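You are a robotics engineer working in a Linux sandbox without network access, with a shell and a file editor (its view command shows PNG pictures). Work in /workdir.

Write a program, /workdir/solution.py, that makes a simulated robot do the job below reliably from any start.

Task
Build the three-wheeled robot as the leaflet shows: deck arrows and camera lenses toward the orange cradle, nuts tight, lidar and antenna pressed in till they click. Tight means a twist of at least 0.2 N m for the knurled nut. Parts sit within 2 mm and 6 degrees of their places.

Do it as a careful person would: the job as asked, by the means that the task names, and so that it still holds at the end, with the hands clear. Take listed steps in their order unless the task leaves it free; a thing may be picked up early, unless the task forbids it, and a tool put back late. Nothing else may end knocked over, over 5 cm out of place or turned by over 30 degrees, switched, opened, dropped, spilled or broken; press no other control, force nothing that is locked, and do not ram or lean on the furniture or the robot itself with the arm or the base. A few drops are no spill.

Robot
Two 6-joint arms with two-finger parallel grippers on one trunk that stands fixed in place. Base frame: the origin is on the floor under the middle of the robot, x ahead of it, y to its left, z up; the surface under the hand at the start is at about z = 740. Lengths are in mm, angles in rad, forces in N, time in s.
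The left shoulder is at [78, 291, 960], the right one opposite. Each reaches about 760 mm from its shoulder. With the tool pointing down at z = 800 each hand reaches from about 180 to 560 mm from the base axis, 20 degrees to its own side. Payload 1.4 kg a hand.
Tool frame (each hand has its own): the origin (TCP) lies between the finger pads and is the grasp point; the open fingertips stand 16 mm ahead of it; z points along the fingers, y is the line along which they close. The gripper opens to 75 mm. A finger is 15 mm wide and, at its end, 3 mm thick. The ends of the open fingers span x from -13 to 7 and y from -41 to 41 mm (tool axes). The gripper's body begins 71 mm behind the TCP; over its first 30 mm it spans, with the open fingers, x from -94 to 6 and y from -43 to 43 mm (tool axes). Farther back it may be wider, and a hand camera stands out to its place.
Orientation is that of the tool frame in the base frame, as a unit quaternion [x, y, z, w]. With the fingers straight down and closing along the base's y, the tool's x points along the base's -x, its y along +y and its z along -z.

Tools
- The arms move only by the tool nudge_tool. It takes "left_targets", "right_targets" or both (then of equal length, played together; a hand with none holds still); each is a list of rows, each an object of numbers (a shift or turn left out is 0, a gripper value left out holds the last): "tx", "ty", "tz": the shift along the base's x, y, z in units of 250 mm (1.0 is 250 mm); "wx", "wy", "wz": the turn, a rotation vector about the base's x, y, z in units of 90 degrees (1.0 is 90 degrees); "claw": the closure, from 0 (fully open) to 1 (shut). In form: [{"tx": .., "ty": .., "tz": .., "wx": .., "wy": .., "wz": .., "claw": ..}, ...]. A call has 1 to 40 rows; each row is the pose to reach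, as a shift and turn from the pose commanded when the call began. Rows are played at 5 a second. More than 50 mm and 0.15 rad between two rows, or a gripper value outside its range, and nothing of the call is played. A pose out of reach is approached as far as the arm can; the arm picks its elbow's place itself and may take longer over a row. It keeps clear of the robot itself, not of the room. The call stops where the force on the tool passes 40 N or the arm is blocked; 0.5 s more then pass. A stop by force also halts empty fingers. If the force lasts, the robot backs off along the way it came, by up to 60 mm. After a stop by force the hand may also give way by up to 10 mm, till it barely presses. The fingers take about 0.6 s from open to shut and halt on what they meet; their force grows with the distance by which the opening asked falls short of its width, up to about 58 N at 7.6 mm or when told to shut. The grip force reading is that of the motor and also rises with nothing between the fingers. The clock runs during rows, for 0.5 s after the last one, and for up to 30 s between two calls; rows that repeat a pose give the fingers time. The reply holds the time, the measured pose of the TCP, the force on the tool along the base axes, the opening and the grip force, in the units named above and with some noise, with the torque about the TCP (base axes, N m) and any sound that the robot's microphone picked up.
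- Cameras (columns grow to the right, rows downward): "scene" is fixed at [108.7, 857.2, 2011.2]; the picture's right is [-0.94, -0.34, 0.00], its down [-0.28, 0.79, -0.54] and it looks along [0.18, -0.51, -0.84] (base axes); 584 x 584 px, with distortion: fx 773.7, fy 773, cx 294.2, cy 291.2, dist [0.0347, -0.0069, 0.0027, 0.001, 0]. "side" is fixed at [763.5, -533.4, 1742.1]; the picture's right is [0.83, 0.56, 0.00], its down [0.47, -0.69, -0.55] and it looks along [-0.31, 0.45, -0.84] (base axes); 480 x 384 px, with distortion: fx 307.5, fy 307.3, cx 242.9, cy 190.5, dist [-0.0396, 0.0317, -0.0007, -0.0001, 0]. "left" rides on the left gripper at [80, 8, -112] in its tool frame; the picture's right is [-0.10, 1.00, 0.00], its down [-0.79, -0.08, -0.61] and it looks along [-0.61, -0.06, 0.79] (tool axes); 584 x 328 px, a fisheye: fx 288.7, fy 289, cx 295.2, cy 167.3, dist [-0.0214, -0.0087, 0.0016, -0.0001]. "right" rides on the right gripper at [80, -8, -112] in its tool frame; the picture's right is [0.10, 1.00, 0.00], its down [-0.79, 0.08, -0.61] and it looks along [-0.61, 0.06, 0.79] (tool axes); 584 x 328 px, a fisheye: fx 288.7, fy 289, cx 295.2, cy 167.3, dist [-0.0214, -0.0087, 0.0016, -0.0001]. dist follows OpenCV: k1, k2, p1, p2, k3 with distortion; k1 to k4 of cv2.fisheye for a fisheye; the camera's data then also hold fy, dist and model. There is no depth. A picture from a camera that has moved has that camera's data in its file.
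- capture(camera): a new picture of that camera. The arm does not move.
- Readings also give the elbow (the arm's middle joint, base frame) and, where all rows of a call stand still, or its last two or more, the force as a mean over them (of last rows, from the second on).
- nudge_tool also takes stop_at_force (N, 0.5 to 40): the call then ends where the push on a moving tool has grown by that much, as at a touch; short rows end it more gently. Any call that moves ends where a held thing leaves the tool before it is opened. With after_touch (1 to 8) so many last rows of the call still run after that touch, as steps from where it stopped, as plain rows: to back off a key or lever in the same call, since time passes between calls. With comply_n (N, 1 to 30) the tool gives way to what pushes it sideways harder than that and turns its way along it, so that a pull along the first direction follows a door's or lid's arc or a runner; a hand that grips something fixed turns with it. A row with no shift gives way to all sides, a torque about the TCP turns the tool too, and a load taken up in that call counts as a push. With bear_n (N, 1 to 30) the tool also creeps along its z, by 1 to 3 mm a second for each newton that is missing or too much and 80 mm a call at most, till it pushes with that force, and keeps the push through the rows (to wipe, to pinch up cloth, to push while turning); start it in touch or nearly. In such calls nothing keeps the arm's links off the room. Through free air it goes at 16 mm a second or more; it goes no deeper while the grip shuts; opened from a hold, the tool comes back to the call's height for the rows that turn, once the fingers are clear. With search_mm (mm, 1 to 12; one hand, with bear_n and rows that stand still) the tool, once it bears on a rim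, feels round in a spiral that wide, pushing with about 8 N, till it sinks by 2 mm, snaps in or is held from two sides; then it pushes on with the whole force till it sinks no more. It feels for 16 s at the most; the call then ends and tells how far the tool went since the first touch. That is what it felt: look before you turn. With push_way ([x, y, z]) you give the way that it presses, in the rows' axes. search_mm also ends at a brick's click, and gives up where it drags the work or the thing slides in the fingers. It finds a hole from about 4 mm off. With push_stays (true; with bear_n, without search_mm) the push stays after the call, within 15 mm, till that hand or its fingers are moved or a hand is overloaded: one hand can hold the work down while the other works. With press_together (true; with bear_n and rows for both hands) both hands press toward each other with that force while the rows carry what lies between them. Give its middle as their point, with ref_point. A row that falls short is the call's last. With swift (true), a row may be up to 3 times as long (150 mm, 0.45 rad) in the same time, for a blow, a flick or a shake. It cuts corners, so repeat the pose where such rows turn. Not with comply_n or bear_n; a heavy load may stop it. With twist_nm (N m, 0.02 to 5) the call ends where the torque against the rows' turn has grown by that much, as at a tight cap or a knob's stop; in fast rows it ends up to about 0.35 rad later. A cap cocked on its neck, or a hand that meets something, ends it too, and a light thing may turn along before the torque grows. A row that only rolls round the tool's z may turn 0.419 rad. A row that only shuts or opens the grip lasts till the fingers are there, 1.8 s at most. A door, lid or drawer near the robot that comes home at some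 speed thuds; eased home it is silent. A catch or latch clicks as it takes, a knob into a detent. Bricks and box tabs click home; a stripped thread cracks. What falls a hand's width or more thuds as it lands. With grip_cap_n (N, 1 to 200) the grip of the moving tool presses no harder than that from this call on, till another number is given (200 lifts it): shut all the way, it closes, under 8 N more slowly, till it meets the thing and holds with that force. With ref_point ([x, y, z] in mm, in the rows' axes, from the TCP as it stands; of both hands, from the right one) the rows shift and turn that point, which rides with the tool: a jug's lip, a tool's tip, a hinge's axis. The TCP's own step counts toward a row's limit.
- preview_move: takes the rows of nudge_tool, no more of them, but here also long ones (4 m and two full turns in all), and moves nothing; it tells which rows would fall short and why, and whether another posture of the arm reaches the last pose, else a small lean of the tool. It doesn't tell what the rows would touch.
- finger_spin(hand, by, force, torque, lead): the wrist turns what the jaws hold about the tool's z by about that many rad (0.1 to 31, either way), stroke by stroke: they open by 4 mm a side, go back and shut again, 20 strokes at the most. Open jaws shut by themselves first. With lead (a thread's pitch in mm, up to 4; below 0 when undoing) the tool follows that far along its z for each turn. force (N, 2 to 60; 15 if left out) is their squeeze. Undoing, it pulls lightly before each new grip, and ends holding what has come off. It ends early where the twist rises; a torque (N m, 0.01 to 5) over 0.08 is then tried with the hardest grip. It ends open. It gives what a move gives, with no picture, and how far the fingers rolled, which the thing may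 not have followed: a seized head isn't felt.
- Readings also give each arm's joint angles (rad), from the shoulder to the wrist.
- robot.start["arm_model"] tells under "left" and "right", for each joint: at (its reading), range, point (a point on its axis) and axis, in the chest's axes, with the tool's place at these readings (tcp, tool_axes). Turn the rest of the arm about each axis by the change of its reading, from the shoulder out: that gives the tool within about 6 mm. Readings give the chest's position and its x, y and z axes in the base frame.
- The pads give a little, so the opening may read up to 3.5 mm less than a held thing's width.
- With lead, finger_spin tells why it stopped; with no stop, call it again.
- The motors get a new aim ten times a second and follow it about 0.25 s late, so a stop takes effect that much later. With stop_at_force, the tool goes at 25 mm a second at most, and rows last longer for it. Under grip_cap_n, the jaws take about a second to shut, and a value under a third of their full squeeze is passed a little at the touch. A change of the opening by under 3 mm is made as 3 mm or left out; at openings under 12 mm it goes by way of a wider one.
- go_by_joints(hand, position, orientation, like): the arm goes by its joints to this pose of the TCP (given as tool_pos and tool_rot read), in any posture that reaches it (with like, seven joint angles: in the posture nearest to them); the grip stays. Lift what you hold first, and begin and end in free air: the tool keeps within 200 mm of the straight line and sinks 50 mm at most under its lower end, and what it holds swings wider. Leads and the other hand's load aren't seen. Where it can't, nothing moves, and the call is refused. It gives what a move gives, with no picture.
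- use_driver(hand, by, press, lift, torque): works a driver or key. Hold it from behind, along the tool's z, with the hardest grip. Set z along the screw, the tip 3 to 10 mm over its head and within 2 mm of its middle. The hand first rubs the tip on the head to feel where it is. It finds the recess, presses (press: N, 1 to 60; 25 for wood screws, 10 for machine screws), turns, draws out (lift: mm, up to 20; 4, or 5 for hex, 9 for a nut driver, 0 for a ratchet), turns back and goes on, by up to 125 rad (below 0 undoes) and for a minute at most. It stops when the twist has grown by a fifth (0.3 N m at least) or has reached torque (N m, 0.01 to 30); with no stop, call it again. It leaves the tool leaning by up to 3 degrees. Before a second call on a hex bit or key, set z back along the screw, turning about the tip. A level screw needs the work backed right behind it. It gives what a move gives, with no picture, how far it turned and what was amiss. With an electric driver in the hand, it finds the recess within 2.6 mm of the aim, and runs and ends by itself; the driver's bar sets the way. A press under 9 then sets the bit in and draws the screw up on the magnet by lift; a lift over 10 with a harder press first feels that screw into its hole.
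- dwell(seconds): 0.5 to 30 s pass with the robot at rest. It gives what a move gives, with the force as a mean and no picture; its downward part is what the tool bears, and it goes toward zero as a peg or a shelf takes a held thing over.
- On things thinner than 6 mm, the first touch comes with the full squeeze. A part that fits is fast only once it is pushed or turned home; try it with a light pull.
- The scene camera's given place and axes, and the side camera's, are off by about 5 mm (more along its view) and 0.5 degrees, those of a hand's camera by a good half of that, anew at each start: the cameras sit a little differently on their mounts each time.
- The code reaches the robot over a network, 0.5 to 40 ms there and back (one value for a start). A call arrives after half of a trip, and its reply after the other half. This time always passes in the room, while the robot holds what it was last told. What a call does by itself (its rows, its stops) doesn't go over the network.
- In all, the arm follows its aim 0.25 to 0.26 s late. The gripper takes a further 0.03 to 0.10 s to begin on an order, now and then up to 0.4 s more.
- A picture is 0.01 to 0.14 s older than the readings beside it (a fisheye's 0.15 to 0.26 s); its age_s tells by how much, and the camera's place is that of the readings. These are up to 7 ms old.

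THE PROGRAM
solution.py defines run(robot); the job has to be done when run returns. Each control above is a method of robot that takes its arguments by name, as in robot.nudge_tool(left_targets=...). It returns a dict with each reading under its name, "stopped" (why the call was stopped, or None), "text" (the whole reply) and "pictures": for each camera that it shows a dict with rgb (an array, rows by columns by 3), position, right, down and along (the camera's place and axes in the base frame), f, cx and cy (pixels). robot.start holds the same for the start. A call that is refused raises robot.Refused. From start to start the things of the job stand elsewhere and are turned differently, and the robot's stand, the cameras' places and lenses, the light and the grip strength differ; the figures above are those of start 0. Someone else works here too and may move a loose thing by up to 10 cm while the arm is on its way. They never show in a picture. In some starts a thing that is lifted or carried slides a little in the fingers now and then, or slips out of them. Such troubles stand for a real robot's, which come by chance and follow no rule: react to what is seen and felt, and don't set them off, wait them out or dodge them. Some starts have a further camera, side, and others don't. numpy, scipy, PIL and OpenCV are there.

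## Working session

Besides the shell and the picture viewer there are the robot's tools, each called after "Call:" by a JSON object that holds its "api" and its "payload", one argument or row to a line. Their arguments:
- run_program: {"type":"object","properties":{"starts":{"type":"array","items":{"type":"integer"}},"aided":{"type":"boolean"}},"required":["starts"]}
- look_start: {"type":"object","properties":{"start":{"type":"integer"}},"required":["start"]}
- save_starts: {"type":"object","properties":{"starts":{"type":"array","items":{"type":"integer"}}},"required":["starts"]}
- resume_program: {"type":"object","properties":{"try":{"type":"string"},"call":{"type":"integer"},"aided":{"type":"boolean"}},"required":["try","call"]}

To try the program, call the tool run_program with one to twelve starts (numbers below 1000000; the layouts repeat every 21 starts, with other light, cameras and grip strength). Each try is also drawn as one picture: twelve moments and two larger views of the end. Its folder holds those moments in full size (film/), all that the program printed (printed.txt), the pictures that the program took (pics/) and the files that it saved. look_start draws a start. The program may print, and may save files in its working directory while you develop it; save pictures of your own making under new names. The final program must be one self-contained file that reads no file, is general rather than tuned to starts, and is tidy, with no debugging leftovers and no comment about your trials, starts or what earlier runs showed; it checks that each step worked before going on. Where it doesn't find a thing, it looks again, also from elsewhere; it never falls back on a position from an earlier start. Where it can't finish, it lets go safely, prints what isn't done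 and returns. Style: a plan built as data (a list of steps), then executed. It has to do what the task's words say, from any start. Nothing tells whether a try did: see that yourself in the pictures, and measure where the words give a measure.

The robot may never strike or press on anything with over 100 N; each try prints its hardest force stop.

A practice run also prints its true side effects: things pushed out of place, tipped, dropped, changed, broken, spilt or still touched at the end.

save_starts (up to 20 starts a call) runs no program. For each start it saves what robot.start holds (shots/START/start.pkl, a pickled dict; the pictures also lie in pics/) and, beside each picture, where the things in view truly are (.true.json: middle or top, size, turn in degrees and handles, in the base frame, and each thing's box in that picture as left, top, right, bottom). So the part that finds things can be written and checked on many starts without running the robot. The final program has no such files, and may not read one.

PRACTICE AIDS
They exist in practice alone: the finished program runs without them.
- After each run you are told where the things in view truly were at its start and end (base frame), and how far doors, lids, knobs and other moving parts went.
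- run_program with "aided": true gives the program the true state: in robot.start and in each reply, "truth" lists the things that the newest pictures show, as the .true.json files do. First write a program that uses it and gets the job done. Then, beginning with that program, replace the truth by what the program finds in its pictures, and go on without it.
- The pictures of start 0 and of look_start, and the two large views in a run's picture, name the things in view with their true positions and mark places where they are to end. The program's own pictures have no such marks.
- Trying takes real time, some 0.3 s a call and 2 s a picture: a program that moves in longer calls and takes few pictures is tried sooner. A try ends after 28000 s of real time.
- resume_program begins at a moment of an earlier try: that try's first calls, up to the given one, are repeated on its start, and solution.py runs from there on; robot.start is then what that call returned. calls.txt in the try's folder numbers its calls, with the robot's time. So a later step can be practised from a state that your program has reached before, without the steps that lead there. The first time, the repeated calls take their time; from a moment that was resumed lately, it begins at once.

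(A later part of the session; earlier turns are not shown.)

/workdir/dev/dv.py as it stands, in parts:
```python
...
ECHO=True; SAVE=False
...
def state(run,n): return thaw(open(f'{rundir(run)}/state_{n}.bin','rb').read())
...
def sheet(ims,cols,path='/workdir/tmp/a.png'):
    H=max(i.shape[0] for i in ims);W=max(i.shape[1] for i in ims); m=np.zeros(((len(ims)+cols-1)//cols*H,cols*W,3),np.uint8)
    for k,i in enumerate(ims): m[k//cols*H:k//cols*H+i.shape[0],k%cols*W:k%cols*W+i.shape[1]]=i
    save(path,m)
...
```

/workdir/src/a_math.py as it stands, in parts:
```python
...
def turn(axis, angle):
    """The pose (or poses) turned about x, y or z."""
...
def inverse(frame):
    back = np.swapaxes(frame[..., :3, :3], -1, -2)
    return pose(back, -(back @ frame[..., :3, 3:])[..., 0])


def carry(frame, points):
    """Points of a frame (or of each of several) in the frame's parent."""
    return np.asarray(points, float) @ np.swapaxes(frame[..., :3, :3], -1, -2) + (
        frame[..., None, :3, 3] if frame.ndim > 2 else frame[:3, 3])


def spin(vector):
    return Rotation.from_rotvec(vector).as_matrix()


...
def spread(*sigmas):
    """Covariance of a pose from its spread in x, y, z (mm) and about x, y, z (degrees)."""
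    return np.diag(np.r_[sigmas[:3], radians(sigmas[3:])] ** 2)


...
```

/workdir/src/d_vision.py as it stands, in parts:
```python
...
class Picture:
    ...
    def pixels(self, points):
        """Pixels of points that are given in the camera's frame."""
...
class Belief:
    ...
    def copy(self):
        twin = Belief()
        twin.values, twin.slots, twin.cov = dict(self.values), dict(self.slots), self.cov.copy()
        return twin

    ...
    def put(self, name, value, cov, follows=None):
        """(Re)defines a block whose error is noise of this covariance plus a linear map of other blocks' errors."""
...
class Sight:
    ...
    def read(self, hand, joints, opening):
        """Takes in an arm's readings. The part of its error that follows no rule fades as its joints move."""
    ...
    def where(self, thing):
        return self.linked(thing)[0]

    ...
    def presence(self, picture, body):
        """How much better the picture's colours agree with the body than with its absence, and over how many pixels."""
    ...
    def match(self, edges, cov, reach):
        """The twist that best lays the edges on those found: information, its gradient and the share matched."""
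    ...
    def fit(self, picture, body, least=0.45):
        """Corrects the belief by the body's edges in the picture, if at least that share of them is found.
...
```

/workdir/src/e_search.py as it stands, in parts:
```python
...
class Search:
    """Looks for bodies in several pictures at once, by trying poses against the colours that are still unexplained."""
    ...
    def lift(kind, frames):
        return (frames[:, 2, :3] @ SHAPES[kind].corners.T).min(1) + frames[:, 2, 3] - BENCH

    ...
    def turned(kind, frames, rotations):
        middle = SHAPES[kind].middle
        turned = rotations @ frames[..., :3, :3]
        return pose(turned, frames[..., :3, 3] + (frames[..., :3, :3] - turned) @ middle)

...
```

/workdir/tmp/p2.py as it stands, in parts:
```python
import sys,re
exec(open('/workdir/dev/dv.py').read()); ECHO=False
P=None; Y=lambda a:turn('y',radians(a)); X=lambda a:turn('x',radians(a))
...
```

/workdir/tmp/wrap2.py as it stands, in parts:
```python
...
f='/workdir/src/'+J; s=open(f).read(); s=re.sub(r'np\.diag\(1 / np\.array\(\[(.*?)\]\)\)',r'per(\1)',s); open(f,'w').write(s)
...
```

```bash
cd /workdir; for d in runs/050_*; do echo $d; grep -A1 "SAMPLE" $d/notes.txt | grep -v "^--" | cut -c1-190 | paste - - | grep "drive\|stereo" | sed 's/  */ /g' | cut -c1-230; done
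```

```text
runs/050_start0
[119 321s] SAMPLE dropped drive [ 340.5 -224.6 760.42] [ 0.2 -0.13 0.97] {'tilt': 14, 'centre': [339.0, -228.0, 761.0], 'yaw': 86.0}	[119 321s] checkpoint sample
[187 398s] SAMPLE dropped stereo [ 380.23 -557.41 748.77] [-1. 0. -0.01] {'tilt': 90, 'centre': [378.0, -561.0, 752.0], 'yaw': -174.0}	[187 398s] checkpoint sample
[242 465s] SAMPLE dropped drive [428.63 355.7 760.6 ] [ 0.19 -0.2 0.96] None	[242 465s] checkpoint sample
[271 512s] SAMPLE righted stereo [292.23 74.58 750.04] [-1. -0.01 0.02] None	[271 512s] checkpoint sample
[379 669s] SAMPLE dropped stereo [306.14 77.12 751.88] [-1. -0.01 0.02] None	[379 669s] checkpoint sample
[480 814s] SAMPLE dropped drive [365.39 128.84 760.7 ] [ 0.18 -0.2 0.96] None	[480 814s] checkpoint sample
[535 888s] SAMPLE dropped drive [ 550.96 -607.06 759.08] [ 0.23 -0.19 0.95] None	[535 888s] checkpoint sample
[607 983s] SAMPLE dropped drive [ 280.13 -530.8 760.16] [ 0.21 0.97 -0.14] None	[607 983s] checkpoint sample
[635 1013s] SAMPLE righted drive [ 298.99 -500.8 761.26] [0.19 0.2 0.96] None	[635 1013s] checkpoint sample
[885 1333s] SAMPLE dropped drive [ 612.67 -647.98 755.81] [ 0.25 -0.51 0.82] None	[885 1334s] checkpoint sample
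[949 1428s] SAMPLE righted stereo [287.33 74.55 749.65] [-1. -0.01 0.05] None	[949 1428s] checkpoint sample
[1108 1689s] SAMPLE dropped drive [ 647.01 -530.59 758.86] [ 0.2 -0.09 0.98] None	[1108 1689s] checkpoint sample
[1212 1819s] SAMPLE dropped computer lost	[1212 1820s] plan drive direct 5.45 best 5.45 pick 4.87 seat 0.21
runs/050_start10
[156 358s] SAMPLE dropped drive [532.87 534.63 761.26] [ 0.2 -0.18 0.96] {'tilt': 16, 'centre': [525.0, 530.0, 761.0], 'yaw': 59.0}	[156 358s] checkpoint sample
[214 451s] SAMPLE dropped drive [391.9 165.91 760.71] [0.19 0.03 0.98] {'tilt': 12, 'centre': [384.0, 162.0, 761.0], 'yaw': -93.0}	[214 451s] checkpoint sample
[585 1162s] SAMPLE dropped drive [413.86 60.33 760.96] [ 0.2 -0.98 -0.09] {'tilt': 96, 'centre': [406.0, 57.0, 761.0], 'yaw': -77.0}	[585 1162s] checkpoint sample
runs/050_start11
[87 277s] SAMPLE dropped drive [589.08 58.5 760.05] [0.2 0.98 0.09] {'tilt': 96, 'centre': [582.0, 57.0, 761.0], 'yaw': -140.0}	[87 277s] checkpoint sample
[116 312s] SAMPLE dropped drive [499.77 471.21 760.34] [0.2 0.97 0.12] {'tilt': 97, 'centre': [494.0, 468.0, 761.0], 'yaw': -154.0}	[116 312s] checkpoint sample
[144 350s] SAMPLE dropped stereo [ 272.63 -590.76 749.54] [ 0. -0.01 1. ] {'tilt': 0, 'centre': [266.0, -593.0, 754.0], 'yaw': -62.0}	[144 350s] checkpoint sample
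[199 418s] SAMPLE dropped drive [312.46 67.57 760.87] [ 0.2 -0.3 0.93] {'tilt': 22, 'centre': [306.0, 65.0, 761.0], 'yaw': 101.0}	[199 419s] checkpoint sample
[229 456s] SAMPLE dropped stereo [ 369.79 -225.2 751.59] [-1. 0. 0.01] {'tilt': 90, 'centre': [363.0, -228.0, 752.0], 'yaw': -118.0}	[229 456s] checkpoint sample
[496 838s] SAMPLE righted drive [445.06 393.25 760.35] [ 0.2 -0.19 0.96] {'tilt': 16, 'centre': [439.0, 390.0, 761.0], 'yaw': 178.0}	[496 838s] checkpoint sample
[598 963s] SAMPLE dropped stereo [227.07 41.39 751.81] [ 1. 0.01 -0. ] {'tilt': 90, 'centre': [221.0, 38.0, 752.0], 'yaw': -175.0}	[598 963s] checkpoint sample
[776 1195s] SAMPLE dropped drive [473.79 274.34 777.55] [-0.2 -0.37 0.91] {'tilt': 90, 'centre': [466.0, 270.0, 777.0], 'yaw': 93.0}	[776 1195s] checkpoint sample
runs/050_start13
[88 268s] SAMPLE dropped drive [365.07 561.88 758.99] [0.2 0.06 0.98] {'tilt': 12, 'centre': [369.0, 561.0, 761.0], 'yaw': -140.0}	[88 268s] checkpoint sample
[214 439s] SAMPLE righted drive [370.72 168.11 764.48] [ 0.09 1. -0.02] {'tilt': 90, 'centre': [375.0, 167.0, 761.0], 'yaw': -46.0}	[214 439s] checkpoint sample
[272 527s] SAMPLE righted drive [485.45 468.53 763.64] [0.1 0.99 0. ] {'tilt': 88, 'centre': [489.0, 469.0, 761.0], 'yaw': 0.0}	[272 528s] checkpoint sample
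[366 668s] SAMPLE dropped drive [ 416.9 -288.87 761.3 ] [ 0.2 -0.06 0.98] None	[366 668s] checkpoint sample
[431 759s] SAMPLE dropped drive [ 443.18 -456.9 761.63] [ 0.2 -0.15 0.97] {'tilt': 165, 'centre': [448.0, -457.0, 761.0], 'yaw': -169.0}	[431 759s] checkpoint sample
[482 857s] SAMPLE dropped drive [400.19 137.41 760.87] [0.19 0.19 0.96] {'tilt': 164, 'centre': [405.0, 136.0, 761.0], 'yaw': -98.0}	[482 857s] checkpoint sample
[564 1002s] SAMPLE dropped drive [ 404.91 -159.25 760.36] [0.19 0.98 0.07] {'tilt': 95, 'centre': [409.0, -161.0, 761.0], 'yaw': 5.0}	[564 1002s] checkpoint sample
[592 1047s] SAMPLE dropped drive [ 440.79 -430.62 760.77] [0.19 0.47 0.86] {'tilt': 91, 'centre': [445.0, -432.0, 761.0], 'yaw': -121.0}	[592 1047s] checkpoint sample
[640 1142s] SAMPLE dropped drive [479.54 476.17 760.63] [0.2 0.09 0.98] {'tilt': 13, 'centre': [483.0, 475.0, 761.0], 'yaw': 50.0}	[640 1142s] checkpoint sample
[750 1319s] SAMPLE dropped drive [389.73 594.82 760.92] [0.2 0.3 0.93] {'tilt': 21, 'centre': [393.0, 594.0, 761.0], 'yaw': 30.0}	[750 1319s] checkpoint sample
[915 1541s] SAMPLE dropped drive lost	[915 1542s] plan stereo direct 29.64 best 29.64 pick 29.22 seat 1.48
[1111 1829s] SAMPLE dropped drive [ 411.73 -248.16 760.47] [ 0.2 -0.97 -0.14] {'tilt': 98, 'centre': [417.0, -250.0, 761.0], 'yaw': -93.0}	[1111 1830s] checkpoint sample
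[1139 1868s] SAMPLE righted drive [ 373.57 -455.9 759.41] [ 0.17 -0.27 0.95] {'tilt': 16, 'centre': [377.0, -457.0, 761.0], 'yaw': 88.0}	[1139 1868s] checkpoint sample
runs/050_start16
[154 361s] SAMPLE dropped drive lost	[154 362s] plan stereo direct 1.76 best 1.76 pick 1.74 seat 1.48
[251 488s] SAMPLE dropped stereo [ 306.96 -510.64 749.17] [ 0.02 -0. 1. ] {'tilt': 90, 'centre': [310.0, -508.0, 752.0], 'yaw': -57.0}	[251 488s] checkpoint sample
[578 944s] SAMPLE righted stereo [296.66 72.02 750.32] [-1. 0.01 -0.01] {'tilt': 90, 'centre': [297.0, 73.0, 752.0], 'yaw': -45.0}	[578 945s] checkpoint sample
[1031 1771s] SAMPLE dropped stereo [280.26 -93.63 749.21] [0.03 0.02 1. ] {'tilt': 90, 'centre': [283.0, -91.0, 752.0], 'yaw': 132.0}	[1031 1771s] checkpoint sample
runs/050_start17
[87 267s] SAMPLE dropped drive [473.59 597.99 760.38] [ 0.2 -0.06 0.98] {'tilt': 12, 'centre': [471.0, 598.0, 761.0], 'yaw': -178.0}	[87 267s] checkpoint sample
[115 301s] SAMPLE dropped stereo [ 483.81 -413.44 752.29] [-0. 0. 1.] {'tilt': 0, 'centre': [482.0, -412.0, 754.0], 'yaw': 14.0}	[115 301s] checkpoint sample
[258 456s] SAMPLE dropped drive [412.92 593.04 759.62] [ 0.19 -0.38 0.9 ] {'tilt': 98, 'centre': [412.0, 593.0, 761.0], 'yaw': 17.0}	[258 456s] checkpoint sample
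[287 500s] SAMPLE righted drive [ 331.98 -232.64 760.19] [0.19 0.19 0.96] {'tilt': 16, 'centre': [331.0, -231.0, 761.0], 'yaw': 32.0}	[287 500s] checkpoint sample
[406 677s] SAMPLE dropped drive lost	[406 678s] plan stereo direct 2.06 best 2.06 pick 2.06 seat 1.48
[503 821s] SAMPLE dropped stereo [ 399.49 -361.13 751.59] [0.02 0. 1. ] {'tilt': 0, 'centre': [457.0, -397.0, 754.0], 'yaw': -29.0}	[503 821s] checkpoint sample
[703 1070s] SAMPLE dropped drive [542.75 486.03 759.07] [ 0.2 0.98 -0.02] {'tilt': 91, 'centre': [541.0, 487.0, 761.0], 'yaw': 56.0}	[703 1070s] checkpoint sample
[733 1106s] SAMPLE righted drive [541.54 485.3 758.74] [0.19 0.19 0.96] {'tilt': 16, 'centre': [540.0, 487.0, 761.0], 'yaw': 2.0}	[733 1107s] checkpoint sample
[865 1262s] SAMPLE dropped drive [ 207.9 -223.25 763.48] [0.02 0.16 0.99] None	[865 1262s] checkpoint sample
[1093 1631s] SAMPLE dropped stereo [344.96 -51.08 753.38] [ 0.02 -0.01 1. ] None	[1093 1631s] checkpoint sample
[1155 1721s] SAMPLE dropped drive [340.6 592.81 760.5 ] [0.2 0.98 0.08] None	[1155 1722s] checkpoint sample
[1234 1834s] SAMPLE dropped stereo [441.61 595.19 752.02] [0.05 0.02 1. ] None	[1234 1834s] checkpoint sample
runs/050_start2
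[122 318s] SAMPLE dropped drive [406.9 537.93 758.9 ] [0.2 0.29 0.93] {'tilt': 21, 'centre': [412.0, 540.0, 761.0], 'yaw': -177.0}	[122 318s] checkpoint sample
[152 354s] SAMPLE dropped stereo [ 430.68 -491.36 752.03] [ 0.02 -0. 1. ] {'tilt': 180, 'centre': [433.0, -489.0, 754.0], 'yaw': -177.0}	[152 354s] checkpoint sample
[208 419s] SAMPLE dropped drive [518.67 563.34 759.54] [ 0.2 -0.6 0.77] None	[208 419s] checkpoint sample
[236 455s] SAMPLE dropped stereo [ 494.83 -212.35 756.48] [ 0.04 -0.03 1. ] {'tilt': 0, 'centre': [334.0, 37.0, 14.0], 'yaw': -73.0}	[236 455s] checkpoint sample
[293 539s] SAMPLE dropped drive [541.37 411.79 758.62] [0.19 0.32 0.93] None	[293 540s] checkpoint sample
[506 842s] SAMPLE dropped drive [ 526.07 -158.49 760.87] [ 0.21 0.98 -0.08] None	[506 842s] checkpoint sample
[617 981s] SAMPLE dropped drive [440.32 401.66 760. ] [ 0.2 -0.98 -0.07] {'tilt': 95, 'centre': [444.0, 404.0, 761.0], 'yaw': -112.0}	[617 981s] checkpoint sample
[645 1008s] SAMPLE righted drive [460.73 428.84 761.17] [ 0.2 -0.19 0.96] {'tilt': 16, 'centre': [465.0, 430.0, 761.0], 'yaw': 177.0}	[645 1008s] checkpoint sample
[786 1189s] SAMPLE dropped drive [529.01 473.15 796.04] [-0.29 -0.56 0.78] None	[786 1189s] checkpoint sample
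[1228 1879s] SAMPLE righted drive [ 402.53 -551.87 758.3 ] [0.2 0.19 0.96] None	[1228 1879s] checkpoint sample
runs/050_start3
[173 363s] SAMPLE dropped stereo [ 331.94 -591.95 757.57] [-0.15 0.01 0.99] None	[173 363s] checkpoint sample
[233 437s] SAMPLE dropped drive [379.73 95.42 760.9 ] [0.2 0.1 0.98] None	[233 437s] checkpoint sample
[615 1126s] SAMPLE dropped drive [353.64 128.19 761.44] [ 0.2 -0.97 0.15] None	[615 1126s] checkpoint sample
[642 1162s] SAMPLE dropped drive [364.59 104.47 760.44] [0.19 0.19 0.96] None	[642 1162s] checkpoint sample
[735 1302s] SAMPLE dropped nut lost	[735 1303s] plan stereo direct 2.23 best 2.23 pick 2.23 seat 1.48
[878 1567s] SAMPLE dropped drive [ 349.67 -468.01 760.01] [ 0.2 -0.05 0.98] None	[878 1567s] checkpoint sample
[969 1716s] SAMPLE dropped drive [ 379.39 -461.62 758.65] [ 0.19 0.98 -0.06] None	[969 1716s] checkpoint sample
[1006 1786s] SAMPLE dropped stereo [358.12 145.33 750.95] [-1. -0.02 -0. ] None	[1006 1786s] checkpoint sample
[1034 1833s] SAMPLE righted drive [ 323.06 -489.72 760.1 ] [0.2 0.19 0.96] None	[1034 1833s] checkpoint sample
runs/050_start5
[88 269s] SAMPLE dropped drive [435.08 485.74 760.61] [0.19 0.23 0.95] {'tilt': 86, 'centre': [443.0, 480.0, 761.0], 'yaw': -101.0}	[88 269s] checkpoint sample
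[153 358s] SAMPLE dropped stereo [ 331.03 -435.63 752.36] [ 0.12 -0.01 0.99] {'tilt': 90, 'centre': [330.0, -443.0, 752.0], 'yaw': -38.0}	[153 358s] checkpoint sample
[208 425s] SAMPLE dropped drive [501.87 373.05 761.78] [ 0.2 -0.51 0.84] {'tilt': 16, 'centre': [509.0, 369.0, 761.0], 'yaw': -171.0}	[208 425s] checkpoint sample
[248 479s] SAMPLE dropped drive [612.53 422.27 761.7 ] [ 0.19 -0.16 0.97] {'tilt': 165, 'centre': [619.0, 417.0, 761.0], 'yaw': -115.0}	[248 479s] checkpoint sample
[318 577s] SAMPLE dropped drive [353.24 507.32 762.89] [ 0.2 -0.28 0.94] {'tilt': 160, 'centre': [362.0, 505.0, 761.0], 'yaw': -127.0}	[318 577s] checkpoint sample
[346 615s] SAMPLE dropped stereo [ 432.93 -158.37 751.67] [-1. -0.01 0.01] {'tilt': 90, 'centre': [437.0, -161.0, 752.0], 'yaw': -108.0}	[346 615s] checkpoint sample
[426 725s] SAMPLE righted stereo [450.24 204.86 752.27] [-1. 0. 0.01] None	[426 726s] checkpoint sample
[518 855s] SAMPLE dropped drive [625.74 559.1 760.81] [ 0.21 -0.97 0.08] None	[518 855s] checkpoint sample
[547 896s] SAMPLE dropped stereo [325.13 505.47 751.92] [ 1. -0.01 -0.01] None	[547 896s] checkpoint sample
[603 954s] SAMPLE dropped drive [390.06 504.76 761.65] [0.19 0.11 0.97] None	[603 955s] checkpoint sample
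[630 980s] SAMPLE dropped stereo [483.04 436.71 751.83] [ 1. -0.01 0.01] None	[630 980s] checkpoint sample
[686 1037s] SAMPLE dropped drive [631.87 367.12 759.94] [0.2 0.24 0.95] None	[686 1037s] checkpoint sample
[744 1103s] SAMPLE righted stereo [ 421.87 -205.75 751.75] [ 1. 0.01 -0.01] None	[744 1104s] checkpoint sample
[802 1165s] SAMPLE dropped drive [551.68 505.1 761.19] [ 0.19 -0.98 0.1 ] {'tilt': 96, 'centre': [559.0, 501.0, 761.0], 'yaw': -122.0}	[802 1165s] checkpoint sample
[829 1199s] SAMPLE dropped drive [470.94 438.04 761.57] [ 0.2 -0.97 -0.12] {'tilt': 83, 'centre': [478.0, 434.0, 761.0], 'yaw': 162.0}	[829 1199s] checkpoint sample
[887 1284s] SAMPLE righted drive [484.6 459.26 761.4 ] [ 0.2 -0.22 0.96] {'tilt': 163, 'centre': [492.0, 455.0, 761.0], 'yaw': 179.0}	[887 1284s] checkpoint sample
[915 1322s] SAMPLE dropped stereo [ 418.8 -484.87 752.02] [1. 0. 0.02] {'tilt': 90, 'centre': [421.0, -489.0, 752.0], 'yaw': -57.0}	[915 1323s] checkpoint sample
[970 1401s] SAMPLE dropped drive [459.91 166.64 761.01] [ 0.2 -0.98 0.03] {'tilt': 92, 'centre': [466.0, 163.0, 761.0], 'yaw': 127.0}	[970 1401s] checkpoint sample
[998 1442s] SAMPLE righted drive [361.87 523.44 762.33] [ 0.19 -0.19 0.96] {'tilt': 164, 'centre': [371.0, 520.0, 761.0], 'yaw': -152.0}	[998 1443s] checkpoint sample
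[1026 1478s] SAMPLE dropped stereo [396.27 -81. 753.14] [ 0.03 -0. 1. ] {'tilt': 180, 'centre': [401.0, -83.0, 754.0], 'yaw': -142.0}	[1026 1478s] checkpoint sample
[1146 1647s] SAMPLE dropped drive lost	[1146 1648s] plan nut direct 6.44 best 6.44 pick 6.44 seat 1.22
runs/050_start9
[87 281s] SAMPLE dropped drive [470.9 474.2 759.78] [ 0.19 -0.23 0.96] {'tilt': 18, 'centre': [469.0, 471.0, 761.0], 'yaw': -45.0}	[87 281s] checkpoint sample
[179 393s] SAMPLE dropped stereo lost	[179 393s] plan nut direct 2.40 best 2.40 pick 2.36 seat 1.22
[386 682s] SAMPLE dropped battery lost	[386 683s] plan drive direct 0.90 best 0.90 pick 0.56 seat 0.21
[873 1385s] SAMPLE dropped drive [466.56 500.7 760.16] [ 0.19 -0.26 0.95] {'tilt': 19, 'centre': [463.0, 499.0, 761.0], 'yaw': 126.0}	[873 1386s] checkpoint sample
[1072 1663s] SAMPLE dropped drive [483.97 446.59 760.67] [0.2 0.97 0.14] {'tilt': 82, 'centre': [481.0, 444.0, 761.0], 'yaw': 97.0}	[1072 1663s] checkpoint sample
[1100 1704s] SAMPLE righted drive [423.74 525.99 761.28] [0.2 0.19 0.96] {'tilt': 16, 'centre': [421.0, 524.0, 761.0], 'yaw': -177.0}	[1100 1704s] checkpoint sample
```

```bash
cd /workdir; cat > tmp/i1.py <<'EOF'
exec(open('/workdir/dev/dv.py').read()); ECHO=False
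import re
kind=sys.argv[1]; part=int(sys.argv[2])
rows=[]
for d in sorted(glob.glob('/workdir/runs/050_*')):
    for l in open(d+'/notes.txt'):
        m=re.match(r'\[(\d+) .*SAMPLE \w+ (\w+) \[',l)
        if m and m[2]==kind: rows.append(('050_'+d.split('start')[-1],int(m[1])))
for run,n in rows[part::2]:
    try: E=state(run,n)
    except Exception as e: print(run,n,'nostate'); continue
    S=E.sight; body,t=E.sample
    if body not in S.bodies: continue
    t0=time.time()
    P=E.album[-2:]; f=S.where(body); prior=S.belief
    angs=np.arange(-75,91,15) if kind=='drive' else np.array([0,90,180,270])
    if kind=='drive':
        roll0=np.degrees(np.arctan2(f[2,1],f[2,2])); 
        fs=f@turn('x',radians(angs-roll0))
    else:
        roll0=np.degrees(np.arctan2(-f[2,0],f[2,2]))
        fs=Search.turned(kind,f,spin(np.outer(radians(angs-roll0),f[:3,1])))
        fs=np.concatenate([fs,Search.turned(kind,fs,turn('z',np.pi)[:3,:3])])
        fs[:,2,3]-=Search.lift(kind,fs)
    out=[]
    for g in fs:
        S.belief=prior.copy(); 
        r=np.r_[0,0,0,g[:3,0]]*radians(8)*(kind=='drive')
        S.belief.put(body,g,spread(2.5,2.5,1.5,2,2,3)+np.outer(r,r))
        sh=[S.fit(p,body,0.3) for p in P]; pr=np.array([S.presence(p,body) for p in P]); w=S.where(body)
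        out.append((np.mean([s for s in sh if s is not None] or [0]),pr[:,0]@pr[:,1]/(pr[:,1].sum()+1),np.degrees(np.arctan2(w[2,1],w[2,2]))))
    out=np.array(out)
    print(run,n,'roll0 %.0f'%roll0,'truth',t and t['tilt'],'best share @%.0f'%out[out[:,0].argmax(),2] if kind=='drive' else out[:,0].argmax(),'pres @%.0f'%out[out[:,1].argmax(),2] if kind=='drive' else out[:,1].argmax(),' '.join('%2.0f'%(100*x) for x in out[:,0]),'|',' '.join('%2.0f'%(10*x) for x in out[:,1]),'%.0fs'%(time.time()-t0),flush=True)
EOF
(timeout 500 python tmp/i1.py stereo 0 > tmp/o0.txt 2>&1 &  timeout 500 python tmp/i1.py stereo 1 > tmp/o1.txt 2>&1; wait); cat tmp/o0.txt tmp/o1.txt
```

```text
050_0 187 roll0 91 truth 90 1 4 61 82 65 41 65 81 58 47 | 13 15 16  8 16 15 13  7 1s
050_0 379 roll0 89 truth None 1 0 59 63 49 48 49 62 59 42 | 15 14 14  7 14 14 15  9 1s
050_11 144 roll0 -0 truth 0 6 0 80 55 80 17 82 45 83 19 | 21 15 18  4 18 15 20  8 1s
050_11 598 roll0 -90 truth 90 3 3 57 67 72 76 71 67 60 48 |  7  8  8 15  9  9  7  9 1s
050_16 578 roll0 91 truth 90 5 5 36 71 21 45 21 71 36 54 |  9 12  9  4  9 12  7  2 1s
050_17 115 roll0 0 truth 0 0 0 86 59 77 23 74 58 85 38 | 23 19 22  7 22 19 23  9 1s
050_17 1093 roll0 -1 truth None 6 1 76 59 65 42 63 59 76 41 |  9 10  6  0  6  9  9  2 2s
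050_2 152 roll0 -1 truth 180 6 6 74 55 65 22 62 53 82 19 | 17 14 16  9 17 16 17  7 1s
050_3 173 roll0 9 truth None 7 3  0  0  0  0  0  0  0 18 | 13 11 12 18 12 10 14 13 1s
050_5 153 roll0 -7 truth 90 1 0 63 80 54 48 55 80 62 47 | 12 12 11  1 12 11 12  2 1s
050_5 426 roll0 89 truth None 1 5 55 74 71 46 57 72 38 44 | 13 14 14  2 13 14 11  2 1s
050_5 630 roll0 -89 truth None 1 3 26 80 39 74 66 74 55 44 |  3 11  8 18 12 11 13  9 1s
050_5 915 roll0 -89 truth 90 5 4 67 87 76 77 75 87 67 54 | 17 17 18 16 18 17 17  9 1s
050_0 271 roll0 89 truth None 5 2 49 71 65 48 64 71 58 46 | 13 13 15  1 14 13 14  2 1s
050_0 949 roll0 87 truth None 1 1 28 70 33 48 32 70 29 49 |  9 17  9  5  9 17 10  6 1s
050_11 229 roll0 89 truth 90 3 3 64 71 69 78 70 70 63 48 | 14 15 15 19 16 15 15  9 1s
050_16 251 roll0 -1 truth 90 1 6 67 71 48 45 52 70 65 45 | 20 18 19  4 19 17 20  5 1s
050_16 1031 roll0 -2 truth 90 0 0 71 68 57 48 58 68 69 45 | 15 14 14  5 13 14 14  8 1s
050_17 503 roll0 -1 truth 0 0 5  0  0  0  0  0  0  0  0 | -19 -16 -19 -19 -20 -16 -18 -19 1s
050_17 1234 roll0 -3 truth None 4 4  0  0  0  0 17  0  0  0 |  4  7  7  3  8  7  5  3 1s
050_2 236 roll0 -2 truth 0 0 5  0  0  0  0  0  0  0  0 | -17 -17 -16 -17 -16 -15 -17 -17 1s
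050_3 1006 roll0 90 truth None 1 2 66 67 56 38 49 67 65 40 | 12  9 12 -1 11  9 12  0 1s
050_5 346 roll0 90 truth 90 1 6 73 81 63 52 55 81 73 53 | 15 14 13  2 12 14 15  4 1s
050_5 547 roll0 -90 truth None 3 3 53 57 63 69 66 57 53 40 | 12  7 11 16 10  8 12  4 1s
050_5 744 roll0 -90 truth None 3 3 57 75 65 77 65 72 27 51 | 12 11 12 14 11 11  4  6 1s
050_5 1026 roll0 -2 truth 180 6 4 75 43 74 19 72 46 76 18 | 20 16 20  5 20 16 20  7 1s
```

```bash
cd /workdir; (timeout 500 python tmp/i1.py drive 0 > tmp/o0.txt 2>&1 &  timeout 500 python tmp/i1.py drive 1 > tmp/o1.txt 2>&1; wait); cat tmp/o0.txt tmp/o1.txt
```

```text
050_0 119 roll0 -8 truth 14 best share @-8 pres @-8 54 54 33 67 66 67 67 33 55 55 38 38 | 20 20 17 24 24 24 24 18 21 21 20 20 2s
050_0 480 roll0 -12 truth None best share @10 pres @10 34 51 51 33 63 68 68 68 31 51 51 36 | 15 18 18 17 21 21 21 21 15 19 18 16 2s
050_0 607 roll0 98 truth None best share @99 pres @-81 64 64 18 50 50 34 34 50 50 31 17 64 | 20 20 14 18 18 15 15 19 19 14 15 20 2s
050_0 885 roll0 -32 truth None best share @-32 pres @-32 51 36 69 69 69 33 54 54 55 40 38 52 | 18 15 21 21 21 15 19 19 19 17 17 18 2s
050_10 156 roll0 -11 truth 16 best share @-11 pres @-11 54 52 32 61 61 62 33 54 53 53 35 54 | 18 18 14 20 20 20 14 19 19 19 16 16 2s
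050_10 585 roll0 -95 truth 96 best share @-96 pres @84 64 15 49 49 34 33 47 47 16 64 64 63 | 24 17 22 22 18 21 23 23 16 24 24 24 2s
050_11 116 roll0 83 truth 97 best share @83 pres @83 56 17 53 52 33 47 52 51 17 60 60 60 | 22 15 20 21 15 20 21 21 15 23 23 23 2s
050_11 496 roll0 -11 truth 16 best share @-11 pres @-11 58 58 37 67 67 67 36 61 60 61 39 38 | 25 25 17 26 26 26 20 24 24 24 21 21 2s
050_13 88 roll0 3 truth 12 best share @3 pres @3 38 61 61 36 63 64 63 37 42 60 60 35 | 19 22 22 17 24 24 24 18 19 23 23 19 2s
050_13 272 roll0 90 truth 88 best share @88 pres @88 68 15 57 59 38 16 54 53 29 34 67 68 | 20 11 19 19 15 13 19 19 16 14 22 22 2s
050_13 431 roll0 -9 truth 165 best share @-9 pres @-9 61 60 42 72 72 73 39 64 65 65 44 43 | 25 25 19 27 27 27 19 25 25 25 19 21 2s
050_13 564 roll0 86 truth 95 best share @86 pres @86 65 33 52 52 38 33 51 51 51 38 65 65 | 20 12 17 17 15 13 17 17 17 13 20 20 2s
050_13 640 roll0 5 truth 13 best share @5 pres @5 40 60 60 38 71 71 72 40 55 56 41 41 | 19 22 22 18 27 27 27 20 24 24 23 23 2s
050_13 1111 roll0 -98 truth 98 best share @82 pres @-98 71 37 58 57 42 37 53 55 38 46 71 71 | 22 13 17 18 16 17 20 20 13 19 21 21 2s
050_17 87 roll0 -4 truth 12 best share @-3 pres @-3 65 65 42 42 69 69 45 42 64 65 43 44 | 19 19 12 15 20 20 15 11 19 19 13 14 2s
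050_17 287 roll0 11 truth 16 best share @11 pres @11 38 54 55 20 20 62 63 63 20 54 54 36 | 14 17 17 14 13 19 19 19 12 16 16 13 2s
050_17 733 roll0 11 truth 16 best share @11 pres @11 40 61 61 38 38 70 71 39 39 59 59 41 | 19 19 19 15 16 22 22 16 16 19 19 18 2s
050_17 1155 roll0 86 truth None best share @87 pres @87 65 33 52 50 34 34 51 51 32 35 66 65 | 19 11 15 15 13 14 17 17 12 14 20 20 2s
050_2 208 roll0 -38 truth None best share @82 pres @82 17 34 51 51 15 35 51 51 31 54 55 54 | 17 20 24 24 17 20 24 24 18 27 27 27 2s
050_2 506 roll0 95 truth None best share @94 pres @-86 65 33 49 50 50 33 34 51 50 32 66 66 | 22 16 18 17 17 16 16 18 19 15 21 21 2s
050_2 645 roll0 -11 truth 16 best share @-11 pres @-11 63 63 37 39 70 70 37 40 63 63 37 40 | 22 22 16 20 24 24 16 21 24 24 20 18 2s
050_2 1228 roll0 11 truth None best share @11 pres @11 38 62 63 62 69 69 69 69 38 61 61 38 | 21 22 22 22 26 26 26 26 19 24 23 22 2s
050_3 615 roll0 -81 truth None best share @-81 pres @-81 59 60 17 46 46 19 18 47 47 17 34 59 | 21 21 13 16 16 15 15 17 17 14 17 20 2s
050_3 878 roll0 -3 truth None best share @-2 pres @-2 40 57 38 37 66 65 65 36 54 54 39 41 | 15 19 17 15 21 21 21 15 19 19 17 17 2s
050_3 1034 roll0 11 truth None best share @11 pres @11 39 58 58 58 32 69 69 69 38 56 55 37 | 16 20 20 20 17 24 24 24 16 22 22 21 2s
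050_5 208 roll0 -31 truth 16 best share @11 pres @10 38 61 62 39 34 65 65 66 35 57 57 38 | 20 24 24 20 19 25 25 25 19 23 23 19 2s
050_5 318 roll0 -17 truth 160 best share @-17 pres @-17 57 56 38 67 68 66 38 62 62 40 40 39 | 20 20 14 22 22 22 15 20 20 16 16 16 2s
050_5 603 roll0 7 truth None best share @7 pres @7 37 59 59 36 64 64 64 64 35 59 59 35 | 22 25 25 19 27 27 27 27 18 26 26 20 2s
050_5 802 roll0 -84 truth 96 best share @96 pres @96 61 35 35 55 55 38 35 54 54 34 61 61 | 25 20 18 22 22 20 18 24 24 18 26 26 3s
050_5 887 roll0 -13 truth 163 best share @-12 pres @48 54 54 35 62 63 62 37 34 55 55 39 34 | 17 17 11 18 18 18 12 11 18 19 15 11 2s
050_5 998 roll0 -11 truth 164 best share @-12 pres @-12 61 62 36 68 68 68 39 58 61 62 40 38 | 25 25 18 26 26 26 22 25 25 25 21 21 3s
050_9 873 roll0 -15 truth 19 best share @-15 pres @-15 60 61 39 62 62 63 41 60 60 41 42 60 | 24 24 18 25 25 25 18 23 23 21 21 22 2s
050_9 1100 roll0 11 truth 16 best share @11 pres @11 38 63 64 63 34 69 68 69 35 60 59 38 | 17 19 19 19 14 21 21 21 14 20 20 15 2s
050_0 242 roll0 -12 truth None best share @87 pres @-93 63 17 52 52 36 31 49 50 32 33 63 63 | 19 13 18 18 15 13 18 18 13 13 19 19 2s
050_0 535 roll0 -11 truth None best share @-11 pres @-11 58 58 36 61 61 60 35 41 59 59 38 43 | 23 23 18 25 25 25 18 20 24 24 20 20 2s
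050_0 635 roll0 12 truth None best share @12 pres @12 38 52 52 52 34 64 64 64 18 49 50 36 | 18 20 20 20 18 24 24 24 16 22 22 20 2s
050_0 1108 roll0 -5 truth None best share @-5 pres @-5 62 62 37 64 64 64 39 38 61 62 41 37 | 25 25 19 27 27 27 20 19 25 25 22 20 2s
050_10 214 roll0 2 truth 12 best share @1 pres @1 37 53 55 20 64 64 63 19 56 55 55 19 | 21 23 23 18 25 25 25 18 23 23 23 20 2s
050_11 87 roll0 85 truth 96 best share @84 pres @84 68 36 59 60 42 36 56 56 57 38 67 68 | 18 12 17 17 14 12 16 16 16 11 20 19 2s
050_11 199 roll0 -18 truth 22 best share @-18 pres @-18 58 58 35 62 62 60 36 59 59 39 33 57 | 27 27 22 29 29 29 21 27 27 24 23 25 1s
050_11 776 roll0 -22 truth 90 best share @90 pres @-90 59 34 47 48 47 35 36 47 46 33 58 60 | 24 16 23 22 22 17 17 20 20 17 23 23 2s
050_13 214 roll0 91 truth 90 best share @-90 pres @-90 58 18 49 50 37 19 47 49 24 20 57 58 | 24 14 20 20 16 15 20 20 20 15 23 23 2s
050_13 366 roll0 -3 truth None best share @-3 pres @-3 60 60 40 41 66 66 65 40 61 61 43 42 | 25 25 19 17 25 25 25 19 24 24 19 20 2s
050_13 482 roll0 11 truth 164 best share @11 pres @11 37 49 50 19 35 62 62 62 17 52 52 37 | 20 22 22 19 18 25 25 25 18 22 22 19 2s
050_13 592 roll0 29 truth 91 best share @89 pres @89 72 42 66 66 46 44 64 64 64 43 73 72 | 27 20 25 25 19 19 25 25 25 18 28 28 2s
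050_13 750 roll0 18 truth 21 best share @18 pres @18 41 41 59 58 38 68 68 68 39 56 56 56 | 17 17 19 20 15 21 21 20 15 20 20 20 2s
050_13 1139 roll0 -16 truth 16 best share @-11 pres @-11 55 54 34 68 67 67 36 36 55 55 39 41 | 22 22 17 25 25 25 19 17 23 23 20 20 2s
050_17 258 roll0 -23 truth 98 best share @-82 pres @-82 66 64 34 52 52 36 36 55 55 33 35 65 | 18 18 11 15 15 13 13 16 16 12 13 17 2s
050_17 703 roll0 91 truth 91 best share @-88 pres @-88 71 40 62 62 62 39 43 63 62 39 71 71 | 23 15 18 18 18 15 16 18 18 13 22 22 3s
050_17 865 roll0 9 truth None best share @-75 pres @-60  0  0  0  0  0  0  0  0  0  0  0  0 | -22 -21 -21 -21 -23 -23 -22 -21 -21 -22 -24 -24 2s
050_2 122 roll0 17 truth 21 best share @18 pres @18 40 40 62 61 37 66 66 66 39 38 58 57 | 12 14 18 18 10 18 19 19 14 12 14 14 2s
050_2 293 roll0 19 truth None best share @19 pres @20 40 38 57 56 18 17 62 62 62 36 52 51 | 16 13 17 17 12 10 20 20 20 12 17 17 2s
050_2 617 roll0 -94 truth 95 best share @86 pres @-94 61 15 50 50 34 16 47 48 32 33 61 62 | 22 15 19 19 15 16 19 19 14 16 22 22 2s
050_2 786 roll0 -36 truth None best share @-75 pres @15  0  0  0  0  0  0  0  0  0  0  0  0 | -24 -24 -23 -25 -26 -25 -23 -23 -24 -25 -25 -24 2s
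050_3 233 roll0 6 truth None best share @6 pres @6 33 53 53 31 37 62 63 62 31 54 53 36 | 26 26 26 22 24 28 28 28 21 26 26 23 2s
050_3 642 roll0 11 truth None best share @11 pres @11 38 55 55 55 18 67 66 66 34 50 50 38 | 13 17 17 17 12 20 20 20 14 18 18 16 2s
050_3 969 roll0 94 truth None best share @94 pres @94 67 35 35 56 54 37 37 56 56 34 67 68 | 26 20 19 24 24 19 19 25 25 21 26 26 2s
050_5 88 roll0 14 truth 86 best share @-87 pres @93 64 36 37 57 57 32 38 55 55 33 64 64 | 22 17 15 20 20 14 15 19 19 14 22 22 2s
050_5 248 roll0 -10 truth 165 best share @-10 pres @-10 61 61 43 43 73 73 39 40 66 66 42 43 | 17 17 13 13 20 20 11 12 20 20 14 14 2s
050_5 518 roll0 -85 truth None best share @94 pres @-86 64 32 31 50 50 31 17 52 51 18 64 64 | 19 14 12 16 16 13 13 16 16 14 19 19 2s
050_5 686 roll0 14 truth None best share @14 pres @14 33 35 50 50 20 56 57 56 18 49 48 29 | 16 15 17 17 11 20 20 20 11 17 17 15 2s
050_5 829 roll0 -97 truth 83 best share @83 pres @83 38 37 56 57 38 39 57 58 36 63 63 64 | 17 15 22 22 16 18 21 21 16 22 22 22 2s
050_5 970 roll0 -88 truth 92 best share @92 pres @-88 58 18 36 53 53 18 41 54 55 18 59 58 | 22 15 18 20 20 15 19 20 20 14 22 22 2s
050_9 87 roll0 -13 truth 18 best share @-13 pres @-13 53 53 33 72 71 71 18 18 56 56 37 38 | 17 17 16 21 21 21 13 13 17 17 15 16 3s
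050_9 1072 roll0 82 truth 82 best share @82 pres @82 39 39 61 60 39 41 61 60 38 38 69 69 | 14 13 18 18 15 15 19 19 13 14 21 21 2s
```

```bash
cd /workdir; cat > tmp/i2.py <<'EOF'
exec(open('/workdir/dev/dv.py').read()); ECHO=False
ims=[]
for run,n in [('050_11',144),('050_17',115),('050_2',152),('050_5',1026),('050_16',251),('050_16',1031),('050_5',153),('050_5',915),('050_11',229),('050_11',598),('050_0',187),('050_17',1093)]:
    E=state(run,n); S=E.sight; body,t=E.sample
    for p in E.album[-2:]:
        c=p.pixels(carry(inverse(S.where(p))@S.where(body),body.shape.middle)).astype(int)
        im=np.pad(p.rgb,((70,70),(70,70),(0,0)))[c[1]+10:c[1]+130,c[0]:c[0]+140]
        im=cv2.resize((255*(im/255.)**.7).astype(np.uint8),None,fx=2,fy=2,interpolation=cv2.INTER_CUBIC)
        cv2.putText(im,f'{run} {n} {t and t["tilt"]}',(4,14),0,.5,(255,255,0),1); ims.append(im)
sheet(ims,6)
EOF
python tmp/i2.py; sed -n 1,60p src/b_shapes.py
```

```text
# ---------------------------------------------------------------- shapes

# Tones of a face that looks up (brightness and two colour differences, the bench being 1, 0, 0), then
# how much its brightness and its hue vary.
MATERIALS = {
    "unknown": (0.85, 0.01, 0.02, 0.6, 0.08), "bench": (1, 0, 0, 0.13, 0.016),
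    "shadow": (0.8, 0, 0, 0.16, 0.018), "gloom": (0.6, 0, 0, 0.35, 0.02),
    "fixture": (1.13, 0.01, 0.01, 0.22, 0.016), "gripper": (0.55, 0.01, 0.01, 0.3, 0.02),
    "black": (0.47, 0, 0, 0.3, 0.02), "ink": (0.28, 0, -0.01, 0.3, 0.03),
    "dark": (0.6, 0, 0, 0.2, 0.018), "hole": (0.3, 0.01, 0.02, 0.65, 0.06),
    "rubber": (0.43, 0, -0.01, 0.32, 0.035), "rim": (0.4, -0.07, -0.04, 0.45, 0.08),
    "steel": (1.05, 0.01, 0, 0.33, 0.016), "alloy": (1.4, 0.02, 0.01, 0.24, 0.016),
    "case": (1.08, 0, 0, 0.22, 0.017), "plate": (1.5, 0.03, 0.015, 0.19, 0.016),
    "white": (1.72, 0.04, 0.05, 0.14, 0.02), "label": (1.6, 0.03, 0.05, 0.35, 0.05),
    "paper": (1.55, 0.07, 0.1, 0.28, 0.025), "wood": (0.86, 0.1, 0.21, 0.28, 0.04),
    "teal": (0.97, -0.33, -0.16, 0.16, 0.06), "orange": (1.07, 0.48, 0.52, 0.25, 0.1),
    "red": (0.67, 0.5, 0.3, 0.22, 0.1), "brass": (1.05, 0.17, 0.45, 0.33, 0.07),
    "yellow": (1.34, 0.21, 0.72, 0.18, 0.08), "purple": (0.78, 0.16, -0.26, 0.22, 0.04),
    "fins": (0.66, 0.15, -0.25, 0.25, 0.04), "blue": (0.55, -0.1, -0.24, 0.25, 0.1),
}
MATERIAL = {name: index for index, name in enumerate(MATERIALS)}
MATERIAL_TABLE = np.array(list(MATERIALS.values()), np.float32)
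WHITE = np.array([1.68, 1.63, 1.59])
TO_TONES = np.array([[1 / 3, 1 / 3, 1 / 3], [0.6, -0.6, 0], [0.3, 0.3, -0.6]]).T


def lit(material, upness):
    """Tones of a material on a face whose normal has this upward part. The camera's case mirrors the ceiling."""
    light = np.clip(0.5 + 0.5 * upness, 0.42, 1).astype(np.float32)
    light = np.where(material == MATERIAL["case"], light * np.sqrt(light), light)
    return MATERIAL_TABLE[material, :3] * light[..., None] ** np.array([1, 0.7, 0.7], np.float32)


def shades(tones):
    """Tones as the log of the brightness and a hue that hardly depends on it."""
    return np.concatenate([np.log(tones[..., :1] + 0.08), tones[..., 1:] / (tones[..., :1] + 0.15)], -1)


def likeness(seen, expected, material):
    """Log likelihood of the shades seen where a material should show the expected ones."""
    bright, hue = MATERIAL_TABLE[material, 3], MATERIAL_TABLE[material, 4]
    miss = (seen - expected) ** 2
    miss = miss[..., 0] / bright ** 2 + (miss[..., 1] + miss[..., 2]) / hue ** 2
    return -np.log(bright * hue * hue) - 3.5 * np.log1p(miss / 4)


def prism(outline, bottom, top, material):
    return np.array([(x, y, z) for z in (bottom, top) for x, y in outline], float), material


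def box(xs, ys, zs, material):
    return prism(list(itertools.product(xs, ys)), *zs, material)


def cylinder(radius, bottom, top, material, at=(0, 0), top_radius=None, sides=24):
    angles = np.arange(sides) * 2 * np.pi / sides
    ring = np.c_[np.cos(angles), np.sin(angles), 0 * angles] * 2 / (1 + np.cos(np.pi / sides))
    return np.vstack([ring * radius + (*at, bottom), ring * (top_radius or radius) + (*at, top)]), material
```

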